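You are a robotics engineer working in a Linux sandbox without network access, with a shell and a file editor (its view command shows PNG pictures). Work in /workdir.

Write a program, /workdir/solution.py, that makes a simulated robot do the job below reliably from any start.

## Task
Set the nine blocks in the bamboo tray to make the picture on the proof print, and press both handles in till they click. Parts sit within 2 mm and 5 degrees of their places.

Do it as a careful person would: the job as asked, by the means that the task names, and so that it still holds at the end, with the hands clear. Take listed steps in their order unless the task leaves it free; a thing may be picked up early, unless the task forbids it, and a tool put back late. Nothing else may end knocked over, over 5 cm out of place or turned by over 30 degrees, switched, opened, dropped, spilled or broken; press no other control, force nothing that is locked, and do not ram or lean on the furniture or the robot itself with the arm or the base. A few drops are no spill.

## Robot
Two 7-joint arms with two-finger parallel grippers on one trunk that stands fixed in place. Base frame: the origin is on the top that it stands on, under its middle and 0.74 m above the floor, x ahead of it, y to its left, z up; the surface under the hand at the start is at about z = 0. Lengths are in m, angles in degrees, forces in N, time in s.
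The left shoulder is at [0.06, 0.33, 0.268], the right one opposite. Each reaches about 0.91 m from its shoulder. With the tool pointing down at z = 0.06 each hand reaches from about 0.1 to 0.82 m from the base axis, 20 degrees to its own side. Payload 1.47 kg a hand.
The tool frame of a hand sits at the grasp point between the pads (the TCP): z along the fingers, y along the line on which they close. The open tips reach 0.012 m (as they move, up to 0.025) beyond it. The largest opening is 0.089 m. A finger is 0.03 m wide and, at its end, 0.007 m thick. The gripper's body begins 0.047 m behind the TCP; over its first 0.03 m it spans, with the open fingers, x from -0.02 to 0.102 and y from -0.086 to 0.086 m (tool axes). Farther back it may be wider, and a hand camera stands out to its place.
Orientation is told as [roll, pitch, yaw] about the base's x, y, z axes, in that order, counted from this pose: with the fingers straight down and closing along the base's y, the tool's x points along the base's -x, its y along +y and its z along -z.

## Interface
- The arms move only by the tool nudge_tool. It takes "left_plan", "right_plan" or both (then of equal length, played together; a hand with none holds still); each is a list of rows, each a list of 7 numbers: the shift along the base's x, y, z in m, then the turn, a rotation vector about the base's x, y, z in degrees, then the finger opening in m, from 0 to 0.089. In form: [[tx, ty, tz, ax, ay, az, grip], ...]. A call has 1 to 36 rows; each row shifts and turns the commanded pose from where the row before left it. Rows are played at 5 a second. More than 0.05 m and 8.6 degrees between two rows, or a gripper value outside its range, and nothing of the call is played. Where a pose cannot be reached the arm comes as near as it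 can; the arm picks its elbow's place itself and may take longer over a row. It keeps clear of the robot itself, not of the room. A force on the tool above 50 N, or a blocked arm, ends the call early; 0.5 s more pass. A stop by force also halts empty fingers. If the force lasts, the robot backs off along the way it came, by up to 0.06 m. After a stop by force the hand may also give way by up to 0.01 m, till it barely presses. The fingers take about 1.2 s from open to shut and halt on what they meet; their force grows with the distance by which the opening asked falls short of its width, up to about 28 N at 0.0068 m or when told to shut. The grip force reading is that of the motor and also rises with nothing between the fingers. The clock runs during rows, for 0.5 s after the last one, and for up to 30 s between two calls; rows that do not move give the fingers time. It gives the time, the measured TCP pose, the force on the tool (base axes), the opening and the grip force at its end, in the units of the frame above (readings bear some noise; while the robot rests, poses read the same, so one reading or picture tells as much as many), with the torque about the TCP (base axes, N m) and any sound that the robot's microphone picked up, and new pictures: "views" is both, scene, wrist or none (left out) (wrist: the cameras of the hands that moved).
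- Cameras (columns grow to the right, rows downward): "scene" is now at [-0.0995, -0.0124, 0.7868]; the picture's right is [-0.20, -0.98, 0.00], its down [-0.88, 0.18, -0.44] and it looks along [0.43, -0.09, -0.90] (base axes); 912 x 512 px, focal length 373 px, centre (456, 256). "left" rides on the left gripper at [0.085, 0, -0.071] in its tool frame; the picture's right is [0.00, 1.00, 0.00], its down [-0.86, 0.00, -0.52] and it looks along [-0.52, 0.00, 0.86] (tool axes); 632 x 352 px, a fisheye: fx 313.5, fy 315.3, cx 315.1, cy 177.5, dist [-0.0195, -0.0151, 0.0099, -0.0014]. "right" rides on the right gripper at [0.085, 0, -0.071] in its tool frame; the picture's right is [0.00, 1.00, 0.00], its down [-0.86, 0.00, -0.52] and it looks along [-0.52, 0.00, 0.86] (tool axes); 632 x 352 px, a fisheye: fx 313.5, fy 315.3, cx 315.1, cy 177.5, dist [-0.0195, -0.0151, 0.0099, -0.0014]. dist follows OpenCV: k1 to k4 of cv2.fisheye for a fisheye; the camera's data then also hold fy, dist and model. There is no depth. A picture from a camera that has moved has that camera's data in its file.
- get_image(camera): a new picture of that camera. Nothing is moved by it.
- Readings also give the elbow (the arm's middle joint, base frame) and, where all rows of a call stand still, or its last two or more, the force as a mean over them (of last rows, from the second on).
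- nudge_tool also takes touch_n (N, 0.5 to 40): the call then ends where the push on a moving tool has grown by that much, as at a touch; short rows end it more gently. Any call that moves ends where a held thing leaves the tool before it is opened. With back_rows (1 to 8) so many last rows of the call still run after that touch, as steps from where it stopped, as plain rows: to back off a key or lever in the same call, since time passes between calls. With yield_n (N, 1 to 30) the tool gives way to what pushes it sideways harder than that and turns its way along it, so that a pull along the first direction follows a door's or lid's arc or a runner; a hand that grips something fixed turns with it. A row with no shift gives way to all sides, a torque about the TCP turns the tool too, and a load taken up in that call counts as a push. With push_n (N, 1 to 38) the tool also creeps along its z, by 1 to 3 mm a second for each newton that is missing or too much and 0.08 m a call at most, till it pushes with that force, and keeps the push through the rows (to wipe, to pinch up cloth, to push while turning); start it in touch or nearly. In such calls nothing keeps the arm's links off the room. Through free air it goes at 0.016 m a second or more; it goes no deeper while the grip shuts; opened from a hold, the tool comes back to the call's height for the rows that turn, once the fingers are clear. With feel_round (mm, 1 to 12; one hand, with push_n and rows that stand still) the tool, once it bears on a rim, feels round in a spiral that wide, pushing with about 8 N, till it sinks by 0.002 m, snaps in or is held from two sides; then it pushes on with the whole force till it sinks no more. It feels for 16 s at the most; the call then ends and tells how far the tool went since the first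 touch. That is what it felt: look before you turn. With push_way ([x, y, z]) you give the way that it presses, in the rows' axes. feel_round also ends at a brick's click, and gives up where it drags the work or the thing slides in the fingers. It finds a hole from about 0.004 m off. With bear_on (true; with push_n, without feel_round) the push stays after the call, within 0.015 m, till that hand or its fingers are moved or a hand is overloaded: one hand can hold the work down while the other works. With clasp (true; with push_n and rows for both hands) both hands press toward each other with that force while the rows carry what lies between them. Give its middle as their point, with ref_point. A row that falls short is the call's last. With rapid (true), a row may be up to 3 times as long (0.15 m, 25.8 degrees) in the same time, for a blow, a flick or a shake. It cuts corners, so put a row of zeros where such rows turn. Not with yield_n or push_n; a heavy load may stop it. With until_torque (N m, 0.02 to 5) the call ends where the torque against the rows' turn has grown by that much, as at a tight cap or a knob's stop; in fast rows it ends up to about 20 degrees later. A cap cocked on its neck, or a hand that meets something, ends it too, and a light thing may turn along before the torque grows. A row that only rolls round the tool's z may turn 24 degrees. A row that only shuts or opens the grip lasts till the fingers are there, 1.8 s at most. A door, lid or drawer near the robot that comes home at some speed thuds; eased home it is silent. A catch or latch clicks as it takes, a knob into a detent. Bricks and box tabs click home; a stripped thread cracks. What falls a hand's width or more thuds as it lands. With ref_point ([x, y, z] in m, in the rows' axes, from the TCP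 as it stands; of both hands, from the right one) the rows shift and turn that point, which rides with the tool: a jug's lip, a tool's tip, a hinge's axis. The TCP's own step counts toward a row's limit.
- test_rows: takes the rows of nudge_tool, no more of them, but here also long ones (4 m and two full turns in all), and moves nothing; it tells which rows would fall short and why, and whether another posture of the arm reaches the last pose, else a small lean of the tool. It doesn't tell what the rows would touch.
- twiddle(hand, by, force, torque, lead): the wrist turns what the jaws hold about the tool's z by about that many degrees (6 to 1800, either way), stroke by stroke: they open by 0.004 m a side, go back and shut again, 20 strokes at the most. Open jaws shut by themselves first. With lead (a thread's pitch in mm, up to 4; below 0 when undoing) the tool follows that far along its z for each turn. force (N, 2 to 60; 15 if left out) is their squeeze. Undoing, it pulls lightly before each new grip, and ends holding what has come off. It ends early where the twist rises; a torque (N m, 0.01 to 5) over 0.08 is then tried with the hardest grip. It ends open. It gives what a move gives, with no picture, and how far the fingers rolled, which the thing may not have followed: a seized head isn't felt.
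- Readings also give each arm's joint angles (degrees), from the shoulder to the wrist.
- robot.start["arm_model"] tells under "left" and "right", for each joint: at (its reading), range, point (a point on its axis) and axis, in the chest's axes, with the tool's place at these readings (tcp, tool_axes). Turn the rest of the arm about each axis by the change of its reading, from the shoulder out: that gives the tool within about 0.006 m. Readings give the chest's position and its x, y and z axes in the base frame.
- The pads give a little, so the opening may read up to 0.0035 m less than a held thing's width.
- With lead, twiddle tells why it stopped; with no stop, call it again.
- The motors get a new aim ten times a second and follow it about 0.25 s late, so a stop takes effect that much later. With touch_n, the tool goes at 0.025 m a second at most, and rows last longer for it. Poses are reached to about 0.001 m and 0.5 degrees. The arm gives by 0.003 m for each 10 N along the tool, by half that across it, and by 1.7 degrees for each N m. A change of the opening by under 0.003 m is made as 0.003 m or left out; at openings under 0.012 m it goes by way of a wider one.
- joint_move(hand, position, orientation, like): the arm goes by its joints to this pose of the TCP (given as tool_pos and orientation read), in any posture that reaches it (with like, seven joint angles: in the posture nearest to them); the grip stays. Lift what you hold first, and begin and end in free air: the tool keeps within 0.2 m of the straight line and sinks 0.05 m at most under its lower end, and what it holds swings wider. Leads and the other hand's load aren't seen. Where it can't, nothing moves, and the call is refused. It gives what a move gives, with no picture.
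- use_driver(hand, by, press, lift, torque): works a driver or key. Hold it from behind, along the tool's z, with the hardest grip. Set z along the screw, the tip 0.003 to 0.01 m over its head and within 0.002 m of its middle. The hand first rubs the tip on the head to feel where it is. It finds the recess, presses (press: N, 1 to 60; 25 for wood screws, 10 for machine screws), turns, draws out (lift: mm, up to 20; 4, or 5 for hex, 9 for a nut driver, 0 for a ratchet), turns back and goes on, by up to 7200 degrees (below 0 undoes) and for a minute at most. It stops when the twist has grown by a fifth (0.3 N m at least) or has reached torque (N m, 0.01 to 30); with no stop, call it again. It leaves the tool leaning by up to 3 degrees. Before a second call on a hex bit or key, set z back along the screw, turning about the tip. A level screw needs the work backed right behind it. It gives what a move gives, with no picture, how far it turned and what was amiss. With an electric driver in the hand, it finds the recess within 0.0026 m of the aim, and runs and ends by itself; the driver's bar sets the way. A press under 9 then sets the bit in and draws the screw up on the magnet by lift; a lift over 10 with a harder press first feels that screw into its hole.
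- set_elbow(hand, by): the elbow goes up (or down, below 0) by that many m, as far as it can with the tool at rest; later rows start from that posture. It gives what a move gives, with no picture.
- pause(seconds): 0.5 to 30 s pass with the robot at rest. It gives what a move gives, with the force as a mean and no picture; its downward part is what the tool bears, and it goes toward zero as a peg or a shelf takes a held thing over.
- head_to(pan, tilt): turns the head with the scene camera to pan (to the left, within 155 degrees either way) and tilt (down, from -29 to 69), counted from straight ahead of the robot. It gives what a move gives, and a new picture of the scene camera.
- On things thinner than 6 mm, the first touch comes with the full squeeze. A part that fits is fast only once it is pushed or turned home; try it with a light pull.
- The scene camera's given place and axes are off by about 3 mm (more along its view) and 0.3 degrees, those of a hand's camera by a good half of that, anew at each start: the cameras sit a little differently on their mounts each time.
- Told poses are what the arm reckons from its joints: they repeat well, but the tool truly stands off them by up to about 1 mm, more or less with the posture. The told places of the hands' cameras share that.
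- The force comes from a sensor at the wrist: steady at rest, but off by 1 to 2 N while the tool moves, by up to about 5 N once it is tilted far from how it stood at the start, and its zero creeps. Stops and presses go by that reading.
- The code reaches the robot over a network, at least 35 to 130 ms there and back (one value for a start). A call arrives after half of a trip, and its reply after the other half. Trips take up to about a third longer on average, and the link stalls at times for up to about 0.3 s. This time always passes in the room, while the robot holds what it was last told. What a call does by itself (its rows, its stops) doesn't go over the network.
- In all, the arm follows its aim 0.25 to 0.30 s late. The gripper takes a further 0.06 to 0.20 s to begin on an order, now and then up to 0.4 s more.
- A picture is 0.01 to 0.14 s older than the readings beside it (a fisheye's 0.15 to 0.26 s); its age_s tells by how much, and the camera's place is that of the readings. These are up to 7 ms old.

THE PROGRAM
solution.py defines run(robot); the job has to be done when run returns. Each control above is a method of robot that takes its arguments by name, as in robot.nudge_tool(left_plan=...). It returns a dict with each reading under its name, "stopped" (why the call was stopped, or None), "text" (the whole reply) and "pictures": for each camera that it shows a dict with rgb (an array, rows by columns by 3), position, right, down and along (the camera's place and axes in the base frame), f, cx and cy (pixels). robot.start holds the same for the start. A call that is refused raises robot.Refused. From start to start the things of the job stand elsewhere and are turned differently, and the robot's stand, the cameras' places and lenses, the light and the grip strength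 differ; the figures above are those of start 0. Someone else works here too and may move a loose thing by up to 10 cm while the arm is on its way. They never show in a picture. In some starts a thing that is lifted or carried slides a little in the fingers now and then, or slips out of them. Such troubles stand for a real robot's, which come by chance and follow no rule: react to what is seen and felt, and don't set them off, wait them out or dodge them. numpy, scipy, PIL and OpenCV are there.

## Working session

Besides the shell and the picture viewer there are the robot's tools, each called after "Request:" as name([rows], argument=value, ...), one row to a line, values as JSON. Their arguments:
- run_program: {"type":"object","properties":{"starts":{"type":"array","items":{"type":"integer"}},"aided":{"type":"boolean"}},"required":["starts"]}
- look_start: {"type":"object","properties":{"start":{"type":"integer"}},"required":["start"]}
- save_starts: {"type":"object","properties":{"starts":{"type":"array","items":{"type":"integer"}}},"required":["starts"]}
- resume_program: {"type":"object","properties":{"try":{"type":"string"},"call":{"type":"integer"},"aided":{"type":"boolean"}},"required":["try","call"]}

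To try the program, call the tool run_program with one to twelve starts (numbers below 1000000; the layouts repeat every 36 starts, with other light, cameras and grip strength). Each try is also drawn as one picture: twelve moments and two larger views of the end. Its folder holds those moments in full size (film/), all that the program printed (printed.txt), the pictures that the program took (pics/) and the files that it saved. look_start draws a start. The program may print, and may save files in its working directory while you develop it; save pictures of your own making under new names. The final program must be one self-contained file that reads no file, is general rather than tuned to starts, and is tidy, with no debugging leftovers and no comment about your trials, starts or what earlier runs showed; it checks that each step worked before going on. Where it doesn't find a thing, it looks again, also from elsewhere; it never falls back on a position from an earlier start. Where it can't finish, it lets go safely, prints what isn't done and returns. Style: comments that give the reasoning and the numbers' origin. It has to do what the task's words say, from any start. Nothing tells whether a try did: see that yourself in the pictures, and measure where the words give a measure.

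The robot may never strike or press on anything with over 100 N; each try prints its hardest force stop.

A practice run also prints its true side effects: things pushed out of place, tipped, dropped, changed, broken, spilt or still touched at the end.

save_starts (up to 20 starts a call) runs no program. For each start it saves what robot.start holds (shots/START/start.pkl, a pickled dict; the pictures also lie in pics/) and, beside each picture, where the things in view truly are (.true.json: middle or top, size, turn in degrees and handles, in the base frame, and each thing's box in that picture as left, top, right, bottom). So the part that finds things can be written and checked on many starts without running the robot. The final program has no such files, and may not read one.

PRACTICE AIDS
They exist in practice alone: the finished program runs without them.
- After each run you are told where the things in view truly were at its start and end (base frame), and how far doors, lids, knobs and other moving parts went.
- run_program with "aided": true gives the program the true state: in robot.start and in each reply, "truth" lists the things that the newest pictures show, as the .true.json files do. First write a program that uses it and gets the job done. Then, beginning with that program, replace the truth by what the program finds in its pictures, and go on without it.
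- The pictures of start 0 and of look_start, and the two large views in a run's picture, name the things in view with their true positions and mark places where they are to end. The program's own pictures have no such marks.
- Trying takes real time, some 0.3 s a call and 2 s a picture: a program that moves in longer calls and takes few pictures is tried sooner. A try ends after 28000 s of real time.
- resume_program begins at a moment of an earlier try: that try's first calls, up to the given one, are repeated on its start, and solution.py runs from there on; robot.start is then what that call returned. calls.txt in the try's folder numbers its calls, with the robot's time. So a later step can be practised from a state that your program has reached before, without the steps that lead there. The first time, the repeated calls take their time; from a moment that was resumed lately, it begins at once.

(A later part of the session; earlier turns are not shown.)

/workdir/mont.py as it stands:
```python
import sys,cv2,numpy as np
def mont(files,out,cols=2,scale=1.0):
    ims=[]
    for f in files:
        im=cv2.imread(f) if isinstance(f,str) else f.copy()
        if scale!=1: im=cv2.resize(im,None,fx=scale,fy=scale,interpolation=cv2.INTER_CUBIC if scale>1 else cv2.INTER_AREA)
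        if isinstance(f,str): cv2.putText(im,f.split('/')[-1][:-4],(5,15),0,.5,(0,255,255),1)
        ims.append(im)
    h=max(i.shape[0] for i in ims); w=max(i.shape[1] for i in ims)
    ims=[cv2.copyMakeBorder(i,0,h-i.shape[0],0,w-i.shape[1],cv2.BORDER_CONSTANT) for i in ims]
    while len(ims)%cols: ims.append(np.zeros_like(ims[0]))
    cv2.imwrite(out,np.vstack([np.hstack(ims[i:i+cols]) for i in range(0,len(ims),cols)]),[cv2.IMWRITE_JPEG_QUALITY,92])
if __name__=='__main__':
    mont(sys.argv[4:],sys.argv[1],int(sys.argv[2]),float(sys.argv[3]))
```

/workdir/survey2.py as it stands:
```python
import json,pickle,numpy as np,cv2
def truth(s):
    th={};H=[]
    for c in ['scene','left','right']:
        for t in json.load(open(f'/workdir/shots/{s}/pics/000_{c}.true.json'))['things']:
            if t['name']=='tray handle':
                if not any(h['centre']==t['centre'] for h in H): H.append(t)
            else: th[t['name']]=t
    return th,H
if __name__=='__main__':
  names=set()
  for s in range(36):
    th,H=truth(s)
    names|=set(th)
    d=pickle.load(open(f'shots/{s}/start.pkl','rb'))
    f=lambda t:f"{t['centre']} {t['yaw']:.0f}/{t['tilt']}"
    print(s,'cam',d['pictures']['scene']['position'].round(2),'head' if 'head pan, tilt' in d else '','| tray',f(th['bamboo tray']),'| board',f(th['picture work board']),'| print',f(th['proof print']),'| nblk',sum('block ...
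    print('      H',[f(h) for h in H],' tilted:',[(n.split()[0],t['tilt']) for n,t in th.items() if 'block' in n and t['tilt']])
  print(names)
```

```bash
cd /workdir && cat src/p4_scene.py
```

```text
# ------------------------------------------------------------------------------------------
# Keeping track of what lies where
# ------------------------------------------------------------------------------------------
MOUNT = pose(CAMERA_AT, CAMERA_AXES)
TABLE = Solids([(pose((0, 0, -.5)), np.array([2, 2, .5]))])
# The floors of pockets and holes, the ribs between the pockets, and the rims.
TRAY_SUPPORTS = [(pose((x, y, top - .005)), np.array([dx, dy, .005])) for x, y, top, dx, dy in (
    (0, 0, -POCKET_DEPTH, .09, .09), (0, 0, -LOOSE_DEPTH, .12, .09), *(box for s in (-1, 1) for box in (
        (s * PITCH / 2, 0, 0, .0045, .09), (0, s * PITCH / 2, 0, .09, .0045), (0, s * .091, 0, .12, .0055),
        (s * .0925, 0, 0, .007, .09), (s * HOLE_X, 0, 0, .013, .028))))]
PARKED = np.array([.27, .36, .40])       # of the left hand: high, and over its own side
# Patches of the table that together take in all that the hands can reach, from right to left.
PATCHES = [(.30, -.33), (.45, -.45), (.08, -.17), (.33, -.05), (.30, .22), (.08, .15), (.42, .36)]
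MORE_PATCHES = [(.15, -.52), (.52, -.20), (.15, 0), (.50, .10), (.15, .45), (-.05, -.17), (-.05, .17)]
FAR = .0016                  # m a pixel: the parts can't be told beyond that,
SHARP = .0012                # and one that doesn't show within this is not there


class Scene(Mover):
    def __init__(self, robot):
        super().__init__(robot)
        self.print, self.tray, self.board = Print(), make_tray(), make_board()
        self.tiles, self.handles, self.back = {}, [Handle(1), Handle(2)], Back()
        self.table = lattice((0, .45), (-.47, .47))      # what the hands start over is surely free
        self.walls, self.setbacks, self.chance = Solids(), [], np.random.default_rng(0)
        pictures = robot.start['pictures']
        self.gains = {arm: white_balance(pictures[arm.side]['rgb']) for arm in self.arms}
        self.offsets = {arm: mount_error(View(pictures[arm.side]), arm.tool) for arm in self.arms}
        self.views = {}
        for arm in self.arms:
            self.take_in(arm, pictures[arm.side])

    @property
    def blocks(self):
        return [self.tiles[place] for place in sorted(self.tiles)]

    @property
    def things(self):
        return [self.print, self.tray, self.board, *self.blocks, *self.handles, self.back]

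    # -- what is in the way ---------------------------------------------------------------
    def parts(self, *but):
        return sum((thing.solids() for thing in self.things if thing.pose is not None and thing not in but), Solids())

    def screens(self, but=None):
        """What may hide a thing. The tray is taken smaller, so that it doesn't hide what touches
        it; what hides the tray from within is its own cargo."""
        return sum((thing.solids(-.004 * (thing is self.tray)) for thing in self.things if not thing.missing
                    and thing not in (but, self.board) and (thing.seat is None or but is not self.tray)), Solids())

    def supports(self, but=None):
        """What things rest on, drawn in by the error of its place, and clear of the pegs' holes."""
        boxes = []
        if not self.board.missing:
            holder, board = self.board.solids().boxes
            boxes += [(holder[0], HOLDER - (.003, .026, 0)), (holder[0] @ pose(-PEG_LENGTH * Z), HOLDER),
                      (board[0], BOARD - (.003, .003, 0))]
        if not self.tray.missing:
            boxes += moved_boxes(self.tray.pose, TRAY_SUPPORTS)
            boxes += [(block.pose, BLOCK - (.003, .003, 0)) for block in self.blocks
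                      if block.seat is not None and block is not but]
        return TABLE + Solids(boxes)

    def room(self, arm, other_parked=False):
        """All that stands higher than the parts, the other arm included."""
        other = self.other(arm)
        room = TABLE + self.walls + MAST + Solids(balls=other.column_balls())
        if self.print.pose is not None:
            room += self.print.solids(.005)
        if other_parked and not self.parked(other):
            return room + Solids(balls=[*PARKED * (1, other.outward, 1) + .14 * Z, .13])
        return room + other.solids() + (other.load.solids() if other.load else Solids())

    def own_screens(self, arm, T):
        """The parts of the robot that can block a camera's sight, with its tool at T."""
        linkage = finger_balls(arm.width)
        return MAST + Solids(moved_boxes(T, [(at, half + .002) for at, half in finger_boxes(arm.width)]), np.vstack(
            [moved_balls(T, linkage[linkage[:, 3] > 0]), self.left.column_balls(), self.right.column_balls()]))

    # -- pictures -------------------------------------------------------------------------
    def snap(self, arm):
        """A picture from where the hand is. It is up to 0.26 s old, hence the pause."""
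        self.call('pause', seconds=.5)
        return self.take_in(arm, self.robot.get_image(camera=arm.side)['pictures'][arm.side])

    def take_in(self, arm, picture):
        view = self.views[arm] = View(picture, self.gains[arm], self.offsets[arm], self.own_screens(arm, arm.tool)
                                      + self.other(arm).solids() + Solids(balls=arm.arm_balls(arm.q)[0][0]))
        self.study(view)
        if view.eye[2] > .25:
            self.note_walls(view)
        return view

    def study(self, view):
        """Check all that should be in the picture, and search it for all that is missing."""
        top = functools.cache(lambda: TopView(view, .022, self.print.solids() if not self.print.missing else Solids()))
        for thing in (self.print, self.tray, self.board):
            if not self.follow(thing, view):
                self.choose(thing, view, thing.guesses(view, top()), .008)
        lost = [block for block in self.blocks if not self.follow(block, view)]
        patches = painted_patches(view, top(), self.back, self.supports()) if lost else []
        for block, guesses in block_guesses(view, patches, lost).items():
            self.choose(block, view, guesses, .005)
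        wanted = any(block.missing for block in lost) or self.back.in_hand is not None
        if not (wanted and self.follow(self.back, view)):
            self.back.pose, self.back.missing = None, True
            self.choose(self.back, view, self.back.guesses(view, patches) if wanted else [], .005)
        for handle in [handle for handle in self.handles if not self.follow(handle, view)]:
            self.choose(handle, view, handle.guesses(view, top()), .005)

    def follow(self, thing, view):
        """Fit a thing anew where it was; False if it has to be searched for."""
        if thing.seat is not None:
            thing.pose = self.tray.pose @ thing.seat
        if thing.seat is not None or thing.in_hand is not None:
            return True
        if thing.pose is None:
            return False
        if view.pixel(thing.pose[:3, 3]) > FAR or not view.frames(apply(thing.pose, thing.outline[:, :3])).any():
            return not thing.missing
        T, quality, shown = thing.check(thing.pose, view, self.screens(thing), self.supports(), .004)
        if quality > thing.sure:
            self.accept(thing, T, view)
        elif shown > .4 if thing is self.tray else (
                shown > .8 and view.blur(T[:3, 3]) < SHARP and thing not in (self.print, self.board)):
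            thing.missing = True
        return not thing.missing

    def choose(self, thing, view, guesses, reach):
        """Take the best of the guesses, if it is good and no part like it is known to be there."""
        rivals = self.blocks if thing is self.back else self.handles if thing in self.handles else []
        taken = [other.pose for other in rivals if other is not thing and not other.missing]
        found = [thing.check(T, view, self.screens(thing), self.supports(), reach) for T in guesses]
        found = [(quality, T) for T, quality, shown in found if quality > thing.sure + .05 and shown > .25
                 and (view.pixel(T[:3, 3]) < FAR or thing is self.print) and all(apart(T, at)[0] > .015 for at in taken)]
        if found:
            self.accept(thing, max(found, key=lambda entry: entry[0])[1], view)

    def accept(self, thing, T, view):
        """Take the pose over, unless it only repeats one from a much nearer view."""
        if thing is self.tray:
            # It looks the same both ways round: keep to one, at first the one that has the
            # picture's top away from the robot.
            upward = X if thing.pose is None else thing.pose[:3, 1]
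            T = T if T[:3, 1] @ upward >= 0 else T @ turn(Z, 180)
        if thing is self.board:
            T = levelled(T, HOLDER_TOP)
        blur = view.pixel(T[:3, 3]) if thing in (self.print, self.tray, self.board) else view.blur(T[:3, 3])
        if blur < max(1.3 * thing.blur, .0009) or apart(T, thing.pose)[0] > 7 * blur:
            thing.pose, thing.blur = T, blur
        thing.missing, thing.seen_in = False, view

    def cut_tiles(self, view):
        """Learn each block's looks from its tile, where that is seen whole."""
        T, quality, _ = self.print.check(self.print.pose, view, Solids(), None, .004)
        for row, column in set(itertools.product(range(3), repeat=2)) - set(self.tiles):
            points = apply(T, face_points(48, TILE / 2) + ((column - 1) * TILE, (1 - row) * TILE, 0))
            if quality > self.print.sure and view.sees(points.reshape(-1, 3)).all():
                self.tiles[row, column] = Block(row, column, view.sample(points))

    def note_walls(self, view):
        """Walls stand at the table's edges. So the arms keep over what has been seen to be
        table, within its nearest straight bounds to the right, ahead and to the left."""
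        top = TopView(view, 0, self.screens())
        wood = (np.linalg.norm(chroma(blurred(top.rgb, 1)) - WOOD, axis=-1) < .08) & (top.seen > 0)
        wood = cv2.erode(np.uint8(wood), np.ones((5, 5)), borderValue=0) > 0
        self.table = cv2.convexHull(np.float32(np.vstack([self.table, top.points[wood][:, :2]])))[:, 0]
        self.walls = Solids()
        for side in (-90, 0, 90):
            ways = [flat(.25, .3 * np.sign(side), 0, side + angle) for angle in range(-15, 16)]
            extents = [((self.table - way[:2, 3]) @ way[:2, 0]).max() for way in ways]
            self.walls += Solids([(ways[np.argmin(extents)] @ pose((min(extents) + .5) * X), np.array([.5, 2, 2]))])

    # -- getting about --------------------------------------------------------------------
    def shun(self, arm, T):
        """A cost for poses like those at which something went wrong before."""
        gaps = np.reshape([apart(T, where) for which, where in self.setbacks if which is arm], (-1, 2))
        return 400 * np.exp(-((gaps / (.03, 14)) ** 2).sum(1)).sum()

    def lowest(self, arm, T=None):
        balls = moved_balls(arm.tool if T is None else T, arm.hand_balls())
        return (balls[:, 2] - balls[:, 3]).min()

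    def rise(self, arm):
        """Draw the hand back, the way that its fingers point, till it is clear of the other
        hand and over all the parts."""
        other = self.other(arm)
        beside = other.solids() + (other.load.solids() if other.load else Solids())
        if beside.gap(moved_balls(arm.tool, arm.hand_balls())) < ARM_GAP:
            self.line(arm, arm.aim @ pose(-.07 * Z), .01, touch_n=15)
        back = -arm.aim[:3, 2] if tilt(-arm.aim[:3, 2]) < 40 else Z
        if self.lowest(arm) < CRUISE - .005:
            self.line(arm, shifted(arm.aim, back * (CRUISE - self.lowest(arm)) / back[2]), .012)

    def go(self, arm, *poses, onward=lambda q: 0):
        """Bring the tool to the first pose, in a posture from which it can go on to the others.
        onward gives what postures will cost after that."""
        self.rise(arm)
        try:
            for tries_left in (2, 1, 0):
                room = self.room(arm)
                q, cost = arm.approach(poses, room, arm.hand_balls())
                if not len(q):
                    raise Trouble(f'the {arm.side} arm has no posture for it')
                route = arm.route(q, cost + onward(q) + self.chance.uniform(0, 150 * (2 - tries_left), len(q)), room)
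                if len(route) == 2 and np.abs(route[1] - route[0]).max() < 15:
                    self.line(arm, poses[0])
                    break
                try:
                    self.swing(arm, route)
                    break
                except Trouble:
                    if not tries_left:
                        raise
            if apart(arm.tool, poses[0])[0] > .005:
                raise Trouble(f'the {arm.side} arm fell short')
        except Trouble:
            self.setbacks.append((arm, poses[0]))
            raise

    def parked(self, arm):
        return np.linalg.norm(arm.tool[:3, 3] - PARKED * (1, arm.outward, 1)) < .02

    def park(self, arm):
        place = PARKED * (1, arm.outward, 1)
        if not self.parked(arm):
            self.rise(arm)
            room, hand = self.room(arm), arm.hand_balls()
            self.go(arm, min((flat(*place, yaw) @ pose(R=DOWN) for yaw in range(0, 360, 45)),
                             key=lambda T: arm.effort(*arm.postures(T, room, hand)) + self.shun(arm, T)))

    def using(self, arm, point):
        """The cost of working there with this arm: the other one has to be parked, and a reach
        far across to its side is cramped."""
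        return 80 * (not self.parked(self.other(arm))) + 800 * max(-arm.outward * point[1] - .05, 0)

    def aim_camera(self, points, distance, ways):
        """Bring a free hand to where its camera sees the points from one of the ways, and return
        its arm; None if there is no such place."""
        middle, options = points.mean(0), []
        for arm in [arm for arm in self.arms if not arm.load]:
            other = self.other(arm)
            room, hand = self.room(arm, not other.load), arm.hand_balls()
            screens = self.print.solids(-.005) if not self.print.missing else Solids()
            screens += other.solids() if other.load else Solids()
            for way, roll in itertools.product(ways, range(0, 360, 45)):
                right = unit(np.cross(Y, way))
                # Aimed 8 degrees low, as the fingers fill the picture's lower part.
                camera = pose(middle + distance * way, np.c_[right, np.cross(right, way), -way])
                camera = camera @ turn(Z, roll) @ turn(X, -8)
                T = camera @ inv(MOUNT)
                if tilt(-T[:3, 2]) < 65 and room.gap(moved_balls(T, hand)) > .02 and self.lowest(arm, T) > CRUISE:
                    seen = self.views[arm].changed(pose=camera, blocked=self.own_screens(arm, T)).sees(points, screens)
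                    options.append((arm.effort(*arm.postures(T, room, hand)) + 1200 * (1 - seen.mean())
                                    + self.shun(arm, T) + self.using(arm, middle), arm, T))
        for cost, arm, T in sorted(options, key=lambda option: option[0])[:12:4]:
            if cost < np.inf:
                try:
                    if not self.other(arm).load:
                        self.park(self.other(arm))
                    self.go(arm, T)
                except Trouble:
                    continue
                return arm
        return None

    def look_at(self, points, distance, ways=None):
        """Straight from above the lamps glare off the blocks, so a view leans by 22 degrees."""
        ways = ways or [apply(turn(Z, angle + self.chance.uniform(0, 60)) @ turn(Y, 22), Z) for angle in range(0, 360, 60)]
        arm = self.aim_camera(points, distance, ways)
        return arm and self.snap(arm)

    def look_over(self, x, y, distance=.33):
        return self.look_at(lattice(*[(-.07, 0, .07)] * 2, [.02]) + (x, y, 0), distance)

    def read_print(self):
        """Find the print and learn its tiles. The hands first go up to where they pass over it."""
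        for arm in self.arms:
            self.line(arm, shifted(arm.tool, (.38 - arm.tool[2, 3]) * Z), .04)
        for angle, arm in itertools.product((0, 40, -80), self.arms):
            if self.print.missing:
                self.line(arm, pose(arm.aim[:3, 3], turn(Z, angle)[:3, :3] @ arm.aim[:3, :3]))
                self.snap(arm)
        for lean in (0, 15, -15, 0):
            if self.print.pose is not None and len(self.tiles) < 9:
                points = [((column - 1 + dx) * TILE, (1 - row + dy) * TILE, .002) for dx, dy in lattice(*[(-.6, .6)] * 2)
                          for row, column in set(itertools.product(range(3), repeat=2)) - set(self.tiles)]
                view = self.look_at(apply(self.print.pose, points), .34, [(self.print.pose @ turn(Y, lean))[:3, 2]])
                if view:
                    self.cut_tiles(view)
        if len(self.tiles) < 9:
            raise Trouble('the proof print could not be read')

    def survey(self):
        for x, y in PATCHES:
            self.look_over(x, y)

    def find(self, thing):
        """Look where it was, from far enough to take in 10 cm all round; then everywhere."""
        places = PATCHES + MORE_PATCHES
        if thing.pose is not None:
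            last = thing.pose[:2, 3]
            places = [last, last] + sorted(places, key=lambda place: np.linalg.norm(place - last))
        for place in places:
            if thing.missing and (self.back.missing or thing not in self.blocks):
                self.look_over(*place, .3)
        return not thing.missing
```

```bash
cd /workdir && sed -n 1,260p src/p5_task.py
```

```text
# ------------------------------------------------------------------------------------------
# The job
# ------------------------------------------------------------------------------------------
Grasp = collections.namedtuple('Grasp', 'cost at opening')       # at: the tool in the part's frame
Plan = collections.namedtuple('Plan', 'cost arm grasp')
USUAL_EFFORT = 150           # about what any move to a grasp costs
PASSING, DETOUR = 200, 1000  # the costs of a handover, and of laying a part down in between
TRIES = 8                    # for each part
TIME_LIMIT = 5400            # s; the job takes about 900
LEANS = (0, 12, -12, 24, -24)
# For a handover the two hands, each 30 mm wide, share the bar with 4 mm between them. The one
# that takes a lying handle has a finger between the posts, which are 66 mm apart.
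GIVING, TAKING = .015, .019


def pinch(frame, along, depth, lean, width):
    """The tool for a grasp from the frame's +z side, closing along its y. The tips go past the
    origin by depth, along counts toward the hand's camera, and a leaning tip is raised by as
    much as its corner dips."""
    return (frame @ pose((-along, 0, .0105 * np.sin(np.radians(abs(lean))) - depth))
            @ turn(Y, lean) @ pose(tip_reach(width) * Z, DOWN))


def bar_pinch(roll, yaw, along, lean=0):
    """Across a handle's bar: from its top (roll 0) round the whole bar, or from a side or from
    the pegs' end, where the tips stay some 2.5 mm over what it lies on."""
    return pinch(pose(BAR_AT) @ turn(Y, roll) @ turn(Z, yaw), along, .0043 if roll else .0075, lean, Handle.width)


def block_pinch(frame, along=0, lean=0):
    """The tips are 5 mm over its foot, so that they stay 1 mm over the tray when it is seated."""
    return pinch(frame, along, .001, lean, Block.width)


# Upright, wide open and at the usual place where there is room.
BLOCK_GRASPS = [Grasp(8 * abs(lean) + 5000 * abs(along) + 40 * (opening < .058),
                      block_pinch(turn(Z, yaw), along, lean), opening)
                for yaw, lean, along, opening in itertools.product(
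                    range(0, 360, 90), LEANS, (0, .008, -.008), (.060, .053))]
HANDLE_GRASPS = [Grasp(8 * abs(lean) + 5000 * abs(along - TAKING) + 40 * (opening < .025),
                       bar_pinch(roll, yaw, along, lean), opening)
                 for roll, along, leans in ((0, TAKING, LEANS), (0, 0, LEANS), (90, 0, LEANS), (-90, 0, LEANS),
                                            (90, GIVING, [0]), (-90, GIVING, [0]), (180, GIVING, [0]))
                 for yaw, lean, opening in itertools.product((90, -90), leans, (.030, .021))]


def taking_grasp(part, in_hand):
    """Where the other hand can take a part from its top that is held from elsewhere, or None."""
    held = inv(in_hand)
    if isinstance(part, Back) and held[2, 2] < 0:
        return block_pinch(squared(held[:3, :3]) @ turn(Z, 90))
    if isinstance(part, Handle) and held[2, 2] > -.5 and abs(held[1, 2]) < .2 and abs(held[1, 3]) > GIVING / 2:
        return bar_pinch(0, 90 * np.sign(held[1, 3]), GIVING + TAKING - abs(held[1, 3]))
    return None


class Job(Scene):
    # -- planning -------------------------------------------------------------------------
    def over(self, T, hand, back):
        """The pose from which the hand comes down on T, against the way back."""
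        balls = moved_balls(T, hand)
        return shifted(T, back * max(CRUISE - (balls[:, 2] - balls[:, 3]).min(), 0) / back[2])

    def clearance(self, T, hand, back, solids):
        """The least gap round the hand on its last 7 cm to T; at the very end it may touch down."""
        poses = np.array([shifted(T, back * way) for way in (.0015, .005, .01, .02, .035, .05, .07)])
        return solids.gap(moved_balls(poses, hand)).min()

    def access(self, arm, T, hand, back, *touched, gap=FINGER_GAP):
        """The postures from which the arm can come down on T, and what each would cost."""
        if tilt(-T[:3, 2]) < 55:
            room = self.room(arm, True)
            near = self.clearance(T, hand, back, TABLE + self.parts(*touched))
            wide = self.clearance(T, hand, back, Solids(room.boxes[1:], np.vstack([room.balls, arm.column_balls()])))
            if near > gap and wide > .006:
                above = self.over(T, hand, back)
                q, cost = arm.approach([above, T], room, hand)
                return q, (cost + 1e5 * max(.004 - near, 0) + 1e4 * max(.025 - wide, 0)
                           + self.shun(arm, T) + self.shun(arm, above))
        return np.zeros((0, 7)), np.zeros(0)

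    def grasp_access(self, arm, part, grasp, gap=FINGER_GAP):
        T = part.pose @ grasp.at
        return self.access(arm, T, arm.hand_balls(grasp.opening), -T[:3, 2], part, gap=gap)

    def seat_access(self, arm, part, in_hand, seat):
        hand = np.vstack([arm.hand_balls(part.release), moved_balls(in_hand, part.outline)])
        return self.access(arm, self.tray.pose @ seat @ inv(in_hand), hand, Z, part, self.tray, self.board)

    def onward_costs(self, arm, part, in_hand, q):
        """What it will cost to seat the part once it is held like that, from each of the postures."""
        taken, costs = taking_grasp(part, in_hand), [np.full(len(q), DETOUR)]
        for seat in part.seats:
            if taken is None:
                ends, cost = self.seat_access(arm, part, in_hand, seat)
                costs.append((np.maximum(ways(q, ends, True) - USUAL_EFFORT, 0) + cost).min(1, initial=np.inf))
            else:
                cost = self.seat_access(self.other(arm), part, inv(taken), seat)[1]
                costs.append(np.full(len(q), PASSING + cost.min(initial=np.inf)))
        return np.min(costs, 0)

    def plan(self, part):
        """The best arm and grasp. One that can't seat the part comes last: it only serves to
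        lay the part down where there is more room."""
        best = Plan(np.inf, None, None)
        for grasp in sorted(HANDLE_GRASPS if part in self.handles else BLOCK_GRASPS, key=lambda grasp: grasp.cost):
            for arm in self.arms:
                least = grasp.cost + self.using(arm, part.pose[:3, 3]) + (0 if part.seats else DETOUR)
                if least + USUAL_EFFORT < best.cost:
                    q, cost = self.grasp_access(arm, part, grasp)
                    cost = least + np.maximum(cost + ways(arm.q, q, False)[0], USUAL_EFFORT)
                    if cost.min(initial=np.inf) < best.cost:
                        cost += self.onward_costs(arm, part, inv(grasp.at), q) if part.seats else 0
                        best = min(best, Plan(cost.min(), arm, grasp), key=lambda plan: plan.cost)
        return best

    # -- taking a part --------------------------------------------------------------------
    def reach_for(self, part):
        """Go over the part, and down once two pictures on the way show it where it was planned."""
        for _ in range(5):
            if not self.find(part):
                raise Trouble(f'the {part.name} is nowhere to be seen')
            _, arm, grasp = self.plan(part)
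            if arm is None:
                raise Trouble(f'there is no room to take the {part.name}')
            T = part.pose @ grasp.at
            try:
                self.park(self.other(arm))
                self.go(arm, self.over(T, arm.hand_balls(grasp.opening), -T[:3, 2]), T,
                        onward=functools.partial(self.onward_costs, arm, part, inv(grasp.at)))
            except Trouble:
                continue
            self.grip(arm, grasp.opening)
            if self.sees_at(arm, part, grasp):
                self.line(arm, part.pose @ grasp.at @ pose(-.03 * Z), .012)
                if self.sees_at(arm, part, grasp):
                    return arm, grasp
            self.rise(arm)
        raise Trouble(f'the hands could not get at the {part.name}')

    def sees_at(self, arm, part, grasp):
        planned = part.pose @ grasp.at
        if self.snap(arm) is not part.seen_in:
            self.setbacks.append((arm, planned))
            part.missing = True
            return False
        off, turned = apart(part.pose @ grasp.at, planned)
        return off < .02 and turned < 15 and len(self.grasp_access(arm, part, grasp, 0)[0]) > 0

    def close_on(self, arm, part, grasp):
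        T = part.pose @ grasp.at
        self.line(arm, T @ pose(-.022 * Z))
        self.steer(arm, T, .003, touch_n=4)
        if apart(arm.tool, T)[0] > .003:
            self.setbacks.append((arm, T))
            raise Trouble(f'a finger landed on something beside the {part.name}')
        self.squeeze(arm, part)

    def squeeze(self, arm, part):
        """12 mm under its width gives the full grip, and shows at once when it is gone."""
        self.grip(arm, part.width - .012)
        if abs(arm.width - part.width) > .003:
            self.grip(arm, part.release)
            self.setbacks.append((arm, arm.tool))
            raise Trouble(f'the fingers missed the {part.name}')

    def pick(self, part):
        arm, grasp = self.reach_for(part)
        self.close_on(arm, part, grasp)
        arm.load, part.in_hand = part, inv(grasp.at)
        self.line(arm, arm.aim @ pose(-.015 * Z), .005)
        self.rise(arm)
        return arm

    def fit_load(self, arm, *views):
        part = arm.load
        T, support = part.fit_held(part.pose, views, self.screens(part), arm.tool)
        if support < .4:
            raise Trouble(f'the {part.name} is not seen in the fingers')
        part.pose, part.in_hand = T, inv(arm.tool) @ T

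    def meeting(self, giver, taken):
        """The giver's pose for a handover: the hands point toward each other, each from its own
        side, and as steeply down as their two grasps allow."""
        held, best = inv(giver.load.in_hand), (np.inf, None)
        across = unit(held[:3, 2] - taken[:3, 2])
        side = unit(np.cross(across, held[:3, 1]))
        frame = pose(R=[side, across, np.cross(side, across)])
        hands = [(arm, at, arm.hand_balls(), self.room(arm, True)) for arm, at in ((giver, held), (self.other(giver), taken))]
        for x, y, yaw, roll in lattice((.26, .32, .38), (-.1, 0, .1), (-25, 0, 25), range(0, 360, 45)):
            H = flat(x, y, 0, yaw + 90 + 90 * giver.outward) @ turn(Y, roll) @ frame
            H = shifted(H, (CRUISE + .005 - min(self.lowest(arm, H @ at) for arm, at, _, _ in hands)) * Z)
            cost = 3000 * H[2, 3] + 20 * max(tilt(-(H @ at)[:3, 2]) for _, at, _, _ in hands)
            for arm, at, hand, room in hands:
                if cost + USUAL_EFFORT < best[0]:
                    T = H @ at
                    cost += arm.effort(*arm.approach([T @ pose(-.07 * Z), T], room, hand)) + self.shun(arm, T)
                    cost += 1e4 * max(.04 - self.clearance(T, hand, -T[:3, 2], room), 0)
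                else:
                    cost = np.inf
            best = min(best, (cost, H @ held), key=lambda option: option[0])
        if best[1] is None:
            raise Trouble('there is no room for a handover')
        return best[1]

    def hand_over(self, giver):
        """A lying handle is taken from its side, a face-down block from its back, and with that
        grasp it can't be set down the right way up. So the other hand takes it by its top."""
        taker, part = self.other(giver), giver.load
        taken, opening = taking_grasp(part, part.in_hand), part.width + .016
        T = self.meeting(giver, taken)
        self.go(giver, T, T @ pose(-.07 * Z))
        self.go(taker, part.pose @ taken @ pose(-.07 * Z), part.pose @ taken)
        self.grip(taker, opening)
        self.fit_load(giver, self.snap(taker))
        taken = taking_grasp(part, part.in_hand)
        if taken is None:
            raise Trouble(f'the {part.name} has shifted in the fingers')
        self.close_on(taker, part, Grasp(0, taken, opening))
        giver.unload()
        taker.load, part.in_hand = part, inv(taken)
        self.grip(giver, opening)
        self.park(giver)
        return taker

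    # -- setting it down ------------------------------------------------------------------
    def touch_down(self, arm, T, below):
        """Come down on T, in steps that take out the tool's offset, and on till it touches."""
        for height in (.007, .0045, .002):
            self.steer(arm, shifted(T, height * Z), .004, touch_n=6)
        self.steer(arm, shifted(T, -below * Z), .001, touch_n=3)

    def free_place(self, arm):
        """The tool's pose with the load 5 mm over a free part of the board, lying the way up
        that it is nearest to."""
        part, options = arm.load, []
        upright = squared(DOWN @ part.in_hand[:3, :3])
        outline = apply(upright, part.outline[:, :3])
        # Wider by 25 mm all round, to leave room for the fingers when it is taken up again.
        spread = dots(outline + .025 * np.sign(outline) * (1, 1, 0))
        for x, y, yaw in lattice(np.arange(-.57, -.05, .06), (-.05, 0, .05), range(0, 360, 60)):
            place = self.board.pose @ flat(x, y, BOARD_TOP - HOLDER_TOP - outline[:, 2].min() + .005, yaw)
            T = place @ upright @ inv(part.in_hand)
            hand = np.vstack([arm.hand_balls(part.release), moved_balls(inv(T) @ place, spread)])
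            options.append((arm.effort(*self.access(arm, T, hand, Z, part)) + 1000 * abs(place[1, 3]), T))
        cost, T = min(options, key=lambda option: option[0])
        if cost == np.inf:
            raise Trouble(f'there is no room to lay the {part.name} down')
        return T

    def set_aside(self, arm):
        """Lay the load down in a free place, or else where the hand is."""
        for _ in range(3):
            with contextlib.suppress(Trouble):
                self.park(self.other(arm))
                T = self.free_place(arm)
                self.go(arm, self.over(T, arm.hand_balls(), Z), T)
                break
        self.line(arm, shifted(arm.aim, -self.lowest(arm) * Z), .003, touch_n=3)
        self.grip(arm, arm.unload().release)
```

```bash
cd /workdir && sed -n 261,520p src/p5_task.py; cat dev.py
```

```text
    def view_of_tray(self, arm):
        view = self.snap(arm)
        if view is not self.tray.seen_in:
            raise Trouble('the tray is not where it was')
        return view

    def sight_block(self, arm, height):
        """One picture of both block and tray, so that the camera's own errors drop out. The
        block's height over the tray tells how far along the line of sight it is."""
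        block, view = arm.load, self.view_of_tray(arm)
        self.fit_load(arm, view)
        seen = apply(inv(self.tray.pose) @ block.pose, block.outline[:, :3])[:, 2].min()
        block.pose = pose(view.at_height(block.pose[:3, 3], block.pose[2, 3] + height - seen), block.pose[:3, :3])
        block.in_hand = inv(arm.tool) @ block.pose

    def bring_viewer(self, arm):
        """The hand's own camera looks along the bar; the other hand's is to look across it."""
        handle = arm.load
        points = apply(handle.pose, lattice([0], (-.052, -.04, .04, .052), (-.02, 0, .02)))
        for distance, angles in ((.20, (0, 20, -20)), (.24, (0, 25, -25, 50, -50))):
            ways = [(handle.pose @ turn(Z, side + angle) @ turn(Y, lean))[:3, 2]
                    for side in (0, 180) for angle in angles for lean in (42, 52)]
            if self.aim_camera(points, distance, ways):
                break

    def both_views(self, arm):
        """Each picture is tied to the tray that it shows, so that the two arms' errors drop out."""
        side = self.snap(self.other(arm))
        tray, usable = self.tray.pose, side is self.tray.seen_in and not self.parked(self.other(arm))
        own = self.view_of_tray(arm)
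        return [side.changed(pose=self.tray.pose @ inv(tray) @ side.pose), own] if usable else [own]

    def sight_handle(self, arm):
        views = self.both_views(arm)
        self.fit_load(arm, views[0])
        self.fit_load(arm, *views)

    def drops_in(self, arm, seat):
        """The pegs have 0.25 mm of play, but chamfered ends. Between fingers that are 2.5 mm
        loose on each side the handle can't topple, and finds the holes by its own weight."""
        in_hand, held, handle = arm.load.in_hand, arm.load.pose, arm.unload()
        self.grip(arm, handle.width + .005)
        views, others = self.both_views(arm), self.screens(handle)
        dropped = self.tray.pose @ pose((PEG_LENGTH - LOOSE_DEPTH) * Z) @ seat
        if handle.support_at(dropped, views, others) > .8 * handle.support_at(held, views, others):
            handle.pose = dropped
            return True
        self.squeeze(arm, handle)
        arm.load, handle.in_hand, handle.missing = handle, in_hand, False
        return False

    def seat(self, arm):
        part = arm.load
        costs = [arm.effort(*self.seat_access(arm, part, part.in_hand, seat)) for seat in part.seats]
        if min(costs) == np.inf:
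            raise Trouble(f'the {part.name} cannot be seated from this grasp')
        seat = part.seats[np.argmin(costs)]
        T = self.tray.pose @ seat @ inv(part.in_hand)
        self.go(arm, self.over(T, arm.hand_balls(), Z), T)
        view = self.view_of_tray(arm)
        if isinstance(part, Block):
            self.fit_load(arm, view)
        # It is first set on the rim, on purpose: that tells the tool's height when it is not in.
        on_rim = pose(part.depth * Z) @ seat
        T = self.tray.pose @ on_rim @ inv(part.in_hand) @ pose(.0025 * Y)
        self.line(arm, shifted(T, .012 * Z), .01, touch_n=6)
        self.touch_down(arm, T, .007)
        rim = arm.tool[2, 3]
        if isinstance(part, Handle):
            self.bring_viewer(arm)
        # Should two tries at the sighted place fail, the next ones feel round it.
        for beside in .0007 * np.array([0 * X, 0 * X, X, -X, Y, -Y]):
            if isinstance(part, Block):
                self.sight_block(arm, arm.tool[2, 3] - rim)
            else:
                self.sight_handle(arm)
            self.report(arm, part, difference(part.pose, self.tray.pose @ on_rim), 0)
            T = self.tray.pose @ on_rim @ inv(part.in_hand) @ pose(beside)
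            self.line(arm, shifted(arm.aim, (rim + .005 - arm.tool[2, 3]) * Z))
            self.touch_down(arm, T, part.depth + .003)
            sunk = arm.tool[2, 3] < rim - .6 * part.depth or isinstance(part, Handle) and self.drops_in(arm, seat)
            if sunk:
                break
            if arm.tool[2, 3] > rim + .6 * part.depth:       # it has slid down between the fingers
                rim = arm.tool[2, 3]
        if arm.load:
            arm.unload()
        self.grip(arm, part.release)
        self.line(arm, shifted(arm.aim, .03 * Z), .006)
        if not sunk:
            raise Trouble(f'the {part.name} does not go in')
        return seat

    def report(self, *a):
        pass

    def press_home(self, arm, handle, seat):
        """Press on the bar's middle with the shut fingers, harder each time, till it clicks. A
        light touch first tells by its height that the pegs are in their holes."""
        top = self.tray.pose @ seat @ pose(BAR_AT + BAR[2] * Z)
        T = min((pinch(top @ turn(Z, yaw), 0, 0, 0, 0) for yaw in (90, -90)), key=lambda T: apart(T, arm.tool)[1])
        self.line(arm, shifted(T, .02 * Z), opening=0)
        self.grip(arm, 0)
        self.line(arm, shifted(T, -.005 * Z), .002, touch_n=3)
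        if abs(arm.tool[2, 3] - T[2, 3]) < .004:
            clicks = self.clicks
            for force in (20, 30, 40):
                # The arm gives by 3 mm for each 10 N.
                self.line(arm, shifted(T, -(.006 + .0003 * force) * Z), .001, touch_n=force)
                if self.clicks > clicks:
                    return
        raise Trouble(f'the {handle.name} does not click')

    def place(self, part):
        arm = self.pick(part)
        if taking_grasp(part, part.in_hand) is not None:
            arm = self.hand_over(arm)
        seat = self.seat(arm)
        if isinstance(part, Handle):
            self.press_home(arm, part, seat)
        else:
            view = self.view_of_tray(arm)
            if not part.shows_at(self.tray.pose @ seat, view, self.screens(part)):
                raise Trouble(f'the {part.name} is not seen in its pocket')
        self.note_seat(part, seat)
        self.rise(arm)

    def turn_over(self):
        """Which block it is, and how it is turned, shows once it lies face up."""
        try:
            self.set_aside(self.hand_over(self.pick(self.back)))
            self.back.missing = True
        finally:
            for block in self.blocks:
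                if block.missing and self.back.pose is not None:
                    block.pose = self.back.pose

    def note_seat(self, part, seat):
        part.seat, part.missing = seat, seat is None
        part.pose = part.pose if seat is None else self.tray.pose @ seat
        self.tray.cargo = [box for thing in self.things if thing.seat is not None
                           for box in thing.solids(.0015, thing.seat).boxes]

    # -- the whole job --------------------------------------------------------------------
    def free_hands(self):
        for arm in sorted(self.arms, key=lambda arm: arm.load is not None):
            with contextlib.suppress(Slip):
                if arm.load:
                    self.set_aside(arm)
            if arm.width > arm.opening + .003:
                self.grip(arm, min(arm.width + .006, OPEN))
            self.rise(arm)

    def next_part(self, todo, failures):
        """From right to left, so that the arms change over once; awkward parts wait for more room."""
        if not self.back.missing and failures[self.back] < TRIES:
            return self.back
        ready = sorted((part for part in todo if not part.missing), key=lambda part: (failures[part], part.pose[1, 3]))
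        cost = functools.cache(lambda part: self.plan(part).cost)
        return next((part for part in ready if cost(part) < 550), None) or min(
            ready, key=lambda part: min(cost(part), 3 * DETOUR) + DETOUR * failures[part], default=todo[0])

    def set_all(self, parts):
        failures, sought = collections.Counter(), set()
        while todo := [part for part in parts if part.seat is None and failures[part] < TRIES]:
            if self.time > TIME_LIMIT:
                return
            # What is missing may lie in the way of the rest, so it is looked for first.
            sought |= {part for part in todo if part not in sought and not self.find(part)}
            if not (self.find(self.tray) or self.find(self.tray)):
                raise Trouble('the tray is nowhere to be seen')
            part = self.next_part(todo, failures)
            try:
                if part is self.back:
                    sought.clear()
                    failures[part] += 1
                    self.turn_over()
                else:
                    failures[part] += 4 if part.missing else 1
                    self.place(part)
            except (Trouble, Slip):
                self.free_hands()

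    def draw_tray_in(self):
        """Where a handle's place juts out over the board's edge, pressing there would tip the tray.
        So the tray is slid in just that far, by its middle block."""
        ends = apply(inv(self.board.pose) @ self.tray.pose, [-HOLE_X * X, HOLE_X * X])[:, 1]
        way = (np.clip(ends, -BOARD[1], BOARD[1]) - ends).sum() * self.board.pose[:3, 1]
        if .008 < np.linalg.norm(way) < .045:
            block = self.tiles[1, 1]
            seat, block.seat = block.seat, None
            try:
                arm, grasp = self.reach_for(block)
                self.close_on(arm, block, grasp)
                start = arm.tool[:3, 3]
                self.line(arm, shifted(arm.aim, way), .003, touch_n=25)
                self.tray.pose = shifted(self.tray.pose, arm.tool[:3, 3] - start)
                self.grip(arm, block.release)
            finally:
                self.note_seat(block, seat)
                self.free_hands()

    def inspect(self):
        """Look at all that has been seated. What doesn't show there in any of four views is to be done again."""
        doubtful = [thing for thing in self.things if thing.seat is not None]
        for _ in range(4):
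            if doubtful and self.find(self.tray):
                view = self.look_at(np.vstack([apply(part.pose, part.outline[::9, :3]) for part in doubtful]), .27)
                if view and view is self.tray.seen_in:
                    doubtful = [part for part in doubtful if not part.shows_at(part.pose, view, self.screens(part))]
        for part in doubtful:
            self.note_seat(part, None)

    def left_over(self, parts):
        return [part.name for part in parts if part.seat is None]

    def do(self):
        self.read_print()
        self.survey()
        if not self.find(self.board):
            raise Trouble('the board is nowhere to be seen')
        for _ in range(3):
            self.set_all(self.blocks)
            self.inspect()
            if not self.left_over(self.blocks):
                with contextlib.suppress(Trouble):
                    self.draw_tray_in()
                self.set_all(self.handles)
                self.inspect()
                if not self.left_over(self.blocks + self.handles):
                    return
        raise Trouble('not in place: ' + ', '.join(self.left_over(self.blocks + self.handles)))


def run(robot):
    job = Job(robot)
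    try:
        job.do()
        print('Done: the nine blocks make the picture, and both handles have clicked home.')
    except Trouble as trouble:
        print(f'Not done: {trouble}.')
    with contextlib.suppress(Trouble):
        job.free_hands()
        for arm in job.arms:
            job.park(arm)

# ======================= development hooks (not part of the final program) =======================
import pickle, time, sys
np.set_printoptions(precision=3, suppress=True, linewidth=220)
LOG = open('log.txt', 'w')
COL = 'blue white yellow green red orange teal purple pink'.split()
S = {}
def log(*a):
    print('%6.1f' % S.get('t', 0), *a, file=LOG, flush=True)
def dd(A, B): return np.round(difference(A, B) * [1e3, 1e3, 1e3, 57.3, 57.3, 57.3], 1)
def short(t):
    n = t.name
    return COL[(int(n[13]) - 1) * 3 + int(n[-1]) - 1] if n.startswith('block in') else 'back' if 'face' in n else n
def ps(T): return '(%.4f %.4f %.4f y%.1f t%.1f)' % (*T[:3, 3], np.degrees(np.arctan2(T[1, 0], T[0, 0])), tilt(T[:3, 2]))
def truth_err(t, T):
    tr = S.get('truth') or []
    key = {'print': None, 'tray': 'bamboo tray', 'board': None}.get(t.name, 'tray handle' if 'handle' in t.name else short(t) + ' picture block')
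    c = [x for x in tr if x['name'] == key or short(t) == 'back' and 'block' in x['name']]
    if not c: return ''
    x = min(c, key=lambda x: np.linalg.norm(x['centre'] - T[:3, 3]))
    e = (T[:3, 3] - x['centre'] - (.008 * Z if t.name == 'tray' else 0)) * 1e3
    return 'err %.1f %.1f %.1f yaw %.1f tilt %.0f' % (*e, (np.degrees(np.arctan2(T[1, 0], T[0, 0])) - x['yaw'] + 90) % 180 - 90, x['tilt'])
class Spy:
    def __init__(self, robot): self.r = robot; self.start = robot.start; self.Refused = robot.Refused
    def __getattr__(self, control):
        def f(**a):
            S['n'] = S.get('n', 0) + 1
            try: r = getattr(self.r, control)(**a)
            except self.Refused as e:
                log('  REFUSED', S['n'], control, e, {k: np.round(v, 3) for k, v in a.items() if 'plan' not in k and k != 'hand'}, 'from', S['last']['left_joint angles'], S['last']['right_joint angles']); raise
            if r.get('truth'): S['truth'] = r['truth']
            if control == 'get_image': return r
            S['t'] = r['time']; S['last'] = r
            extra = [l for l in r['text'].split('\n') if 'heard' in l or 'short' in l]
            if (r['stopped'] and 'as much as was asked' not in str(r['stopped'])) or extra:
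                log('  CALL', S['n'], control, extra, str(r['stopped'])[:110], r['left_tool_pos'], r['right_tool_pos'])
            return r
        return f
_take = Scene.take_in
def take_in(self, arm, picture):
    k = S['k'] = S.get('k', -1) + 1
    before = {t: (t.pose, t.missing) for t in self.things}; t0 = time.process_time()
    v = _take(self, arm, picture); v.k = k
    ch = []
    for t in self.things:
        p, m = before.get(t, (None, True))
        if t.missing and not m: ch.append('LOST ' + short(t))
        elif not t.missing and t.in_hand is None and t.seat is None and (m or p is None or apart(p, t.pose)[0] > .006):
            ch.append(('found ' if m else 'MOVED %.0f ' % (1e3 * apart(p, t.pose)[0])) + short(t) + ps(t.pose) + truth_err(t, t.pose))
    log('view', k, 'call', S.get('n', 0), arm.side, 'eye', v.eye, '%.1fs' % (time.process_time() - t0), *ch)
    pickle.dump(dict(pic={a: (cv2.imencode('.png', b)[1] if a == 'rgb' else b) for a, b in picture.items()}, gains=self.gains[arm], offset=self.offsets[arm], side=arm.side, tool=arm.tool, width=arm.width,
                     blocked=(v.blocked.boxes, v.blocked.balls), truth=S.get('truth'),
                     things={short(t): (t.pose, t.missing, t.in_hand, t.seat) for t in self.things}), open('v%03d.pkl' % k, 'wb'))
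    return v
Scene.take_in = take_in
_init = Trouble.__init__
def tinit(self, *a):
    Exception.__init__(self, *a); log('  TROUBLE', *a); S.setdefault('tr', []).append(str(a[0]))
Trouble.__init__ = tinit; Slip.__init__ = tinit
def wrap(name, before=None, after=None):
    f = getattr(Job, name)
    def g(self, *a, **k):
        if before: before(self, *a)
        r = f(self, *a, **k)
        if after: after(self, r, *a)
        return r
    setattr(Job, name, g)
def gs(g): return 'cost %.0f yaw %.0f lean %.0f at %s open %.3f' % (g.cost, np.degrees(np.arctan2(g.at[1, 1], g.at[0, 1])), tilt(-g.at[:3, 2]), g.at[:3, 3], g.opening)
wrap('pick', before=lambda s, p: log('== PICK', short(p)))
wrap('close_on', before=lambda s, a, p, g: log('  close_on', a.side, short(p), ps(p.pose), truth_err(p, p.pose), gs(g)), after=lambda s, r, a, p, g: abs(a.width - p.width) > .0008 and log('  held width', a.width))
wrap('touch_down', after=lambda s, r, a, T, b: log('  touch z %.4f' % a.tool[2, 3], 'off', dd(T, a.tool), 'F', a.force, S['last']['stopped'] is not None))
def _lb(s, a, *v): S['ih'] = a.load.in_hand
wrap('fit_load', before=_lb, after=lambda s, r, a, *v: log('  in hand change', dd(S['ih'], a.load.in_hand), truth_err(a.load, a.load.pose), 'tray', ps(s.tray.pose)))
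wrap('report', before=lambda s, a, p, off, h: log('  OFF', np.round(off * [1e3, 1e3, 1e3, 57.3, 57.3, 57.3], 2), 'height %.1f' % (h * 1e3)))
wrap('note_seat', before=lambda s, p, seat: log('  SEAT' if seat is not None else '  UNSEAT', short(p), truth_err(p, s.tray.pose @ seat) if seat is not None else ''))
wrap('drops_in', after=lambda s, r, a, seat: log('  drops in', r))
wrap('inspect', before=lambda s: log('== INSPECT'))
wrap('draw_tray_in', before=lambda s: log('== DRAW', ps(s.tray.pose)), after=lambda s, r: log('  tray', ps(s.tray.pose)))
wrap('hand_over', before=lambda s, a: log('  HANDOVER from', a.side), after=lambda s, r, a: log('  handed; width', r.width, 'F', r.force))
wrap('set_aside', before=lambda s, a: log('  SET ASIDE', short(a.load)))
wrap('press_home', before=lambda s, a, p, q: log('  PRESS', ps(p.pose), truth_err(p, p.pose)))
```

```bash
cd /workdir && cat ed.py rp.py vt.py && cat tmp/t11.py && ls runs
```

```text
def edit(p):
    global s,path
    path='/workdir/'+p; s=open(path).read()
def rep(a,b):
    global s
    assert s.count(a)==1,(s.count(a),a)
    s=s.replace(a,b); open(path,'w').write(s)
def between(a,b,new):
    global s
    assert s.count(a)==1,(s.count(a),a)
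    i=s.index(a); j=s.index(b,i+1) if b else len(s)
    s=s[:i]+new+s[j:]; open(path,'w').write(s)
from vt import *
exec(compile(open('/workdir/src/p4_scene.py').read(),'p4','exec'))
def scene_at(run,k,prev=True):
    """A Scene with the state before view k (poses from view k-1, seats and loads from k)."""
    v,x=lv(run,k); p=pickle.load(open(f'/workdir/runs/{run}/v{max(k-1,0):03d}.pkl','rb')) if prev else x
    s=Scene.__new__(Scene); s.print,s.tray,s.board=Print(),make_tray(),make_board(); s.handles=[Handle(1),Handle(2)]; s.back=Back()
    s.tiles=get_tiles(run)
    names=dict(zip(['print','tray','board']+COL+['handle 1','handle 2','back'],s.things))
    for n,t in names.items():
        if n in x['things']:
            t.pose,t.missing,t.in_hand,t.seat=x['things'][n]
            if t.in_hand is None and t.seat is None and n in p['things'] and p['things'][n][0] is not None and p['things'][n][2] is None: t.pose,t.missing=p['things'][n][:2]
    s.tray.cargo=[b for t in s.things if t.seat is not None for b in t.solids(.0015,t.seat).boxes]
    return s,v,x,names
_T={}
def get_tiles(run):
    if run not in _T:
        for k in range(2,12):
            v,x=lv(run,k+1)
            if 'pink' in x['things']: break
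        v,x=lv(run,k); _T[run]=(v,x['things']['print'][0])
    return {(i//3,i%3):b for i,b in enumerate(tiles_from(*_T[run]))}
def tr(x,name):
    return [t for t in x['truth'] or [] if t['name']==name]
import pickle,time,glob,numpy as np,cv2,sys
np.set_printoptions(precision=3,suppress=True,linewidth=200)
for p in('p1_geometry','p2_vision','p3_motion'): exec(compile(open(f'/workdir/src/{p}.py').read(),p,'exec'))
from survey2 import truth
from mont import mont
Arm.spread_postures=lambda s:None
def arms(s):
    d=pickle.load(open(f'shots/{s%36}/start.pkl','rb')); return d,{k:Arm(k,d) for k in('left','right')}
def mkview(pic,last,A,side,gains=(1,1,1),err=(0,0,0)):
    for a in A.values(): a.read(last)
    o=A['left' if side=='right' else 'right']; a=A[side]
    own=Solids(moved_boxes(a.tool,[(T,h+.002) for T,h in finger_boxes(a.width)]),moved_balls(a.tool,finger_balls(a.width)[finger_balls(a.width)[:,3]>0]))
    return View(pic,gains,err,own+o.solids()+MAST+Solids(balls=np.vstack([x.column_balls() for x in A.values()]+[a.arm_balls(a.q)[0][0][:13]])))
def draw(view,items,scale=2,others=Solids()):
    im=cv2.resize(np.uint8(np.clip(view.rgb[...,::-1],0,255)),None,fx=scale,fy=scale,interpolation=cv2.INTER_CUBIC)
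    for th,T in items:
        ch,_=th.visible(T,view,others); P,_,_=th.sightlines(T,view,ch)
        for u in (view.project(P)+.5)*scale-.5: cv2.circle(im,(int(u[0]*16),int(u[1]*16)),12,(0,255,0),-1,cv2.LINE_AA,4)
    return im
def best(th,guesses,view,others=Solids(),sup=None,reach=.005):
    r=[th.check(T,view,others,sup,reach) for T in guesses]
    return max(r,key=lambda x:x[1]) if r else (None,0,0)
def true_print(th):
    p=th['proof print']; return flat(*p['centre'][:2],0,p['yaw'])@pose((.003,-.0965+.0695,.124))@turn(X,60)
def dd(A,B): return np.round(difference(A,B)*[1e3,1e3,1e3,57.3,57.3,57.3],1)
def tiles_from(view,T,n=48):
    return [Block(r,c,view.sample(apply(T,face_points(n,TILE/2)+[(c-1)*TILE,(1-r)*TILE,0]))) for r in range(3) for c in range(3)]
COL='blue white yellow green red orange teal purple pink'.split()
def loadrun(run):
    s=int(run.split('start')[1]); d,A=arms(s); V=[]
    for f in sorted(glob.glob(run+'/v*.pkl')):
        x=pickle.load(open(f,'rb')); V.append((f.split('/')[-1][:-4],mkview(x['pic'],x['last'],A,x['side'],white_balance(d['pictures'][x['side']]['rgb']))))
    return s,V

def true_sup(th):
    t=th['picture work board']; B=flat(*t['centre'][:2],HOLDER_TOP,t['yaw'])@pose((.29,0,0)); t=th['bamboo tray']; G=flat(*t['centre'][:2],TRAY_TOP,t['yaw'])
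    return Solids([(pose((0,0,-.5)),np.array([2,2,.5])),(B@pose((-.29,0,BOARD[2]-HOLDER_TOP)),BOARD-[.003,.003,0]),(B@pose((0,0,-.005)),HOLDER-[.003,.026,0]),(G@pose((0,0,-.012)),TRAY-[.003,.003,0])])
def load1(s,n):
    d,A=arms(s); x=pickle.load(open(f'runs/009_start{s}/{n}.pkl','rb')); return mkview(x['pic'],x['last'],A,x['side'],white_balance(d['pictures'][x['side']]['rgb']))
def lv(run,k):
    x=pickle.load(open(f'runs/{run}/v{k:03d}.pkl','rb')); x['pic']['rgb']=cv2.imdecode(x['pic']['rgb'],1)
    return View(x['pic'],x['gains'],x['offset'],Solids(*x['blocked'])),x
def mkthing(n):
    return {'print':Print,'tray':make_tray,'board':make_board}[n]() if n in('print','tray','board') else Back() if n=='back' else Handle(1) if 'handle' in n else Block(*divmod(COL.index(n),3),np.ones((48,48,3)))
def showv(run,k,scale=1,names=None):
    v,x=lv(run,k); it=[(mkthing(n),t[0]) for n,t in x['things'].items() if t[0] is not None and not t[1] and (names is None or n in names)]
    im=draw(v,it,scale); cv2.putText(im,f'{run} {k}',(60,14),0,.45,(0,255,255),1); return im
import sys; sys.path.insert(0,'/workdir')
from rp import *
ims=[]
for run,a,b,c in eval(sys.argv[1]):
  for k in range(a,b,c):
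    s,v,x,N=scene_at(run,k,False)
    top=TopView(v,.022,s.print.solids()); P=painted_patches(v,top,s.back,s.supports()); G=s.back.guesses(v,P)
    r=[s.back.check(T,v,s.screens(),s.supports(),.005) for T in G]; r=[(q,T) for T,q,sh in r if q>.5 and v.pixel(T[:3,3])<FAR and all(apart(T,b.pose)[0]>.015 for b in s.blocks if not b.missing)]
    if r:
        q,T=max(r,key=lambda a:a[0]); u=v.project(T[:3,3]).astype(int); im=np.pad(draw(v,[(s.back,T)],2),((120,120),(120,120),(0,0)))[2*u[1]:2*u[1]+240,2*u[0]:2*u[0]+240].copy()
        cv2.putText(im,'%s %d q%.2f'%(run[9:],k,q),(3,14),0,.5,(0,255,255),1); ims.append(im)
pickle.dump(ims,open(sys.argv[2],'wb'))
002_start1
004_start0
005_start0
006_start1
007_start0
007_start21
008_start0
009_start1
009_start10
009_start13
009_start14
009_start19
009_start20
009_start25
009_start3
009_start31
009_start32
009_start8
009_start9
010_start0
010_start13
010_start9
011_start0
012_start0
012_start13
013_start31
014_start31
015_start15
015_start31
016_start31
017_start0
017_start13
017_start9
018_start9
```

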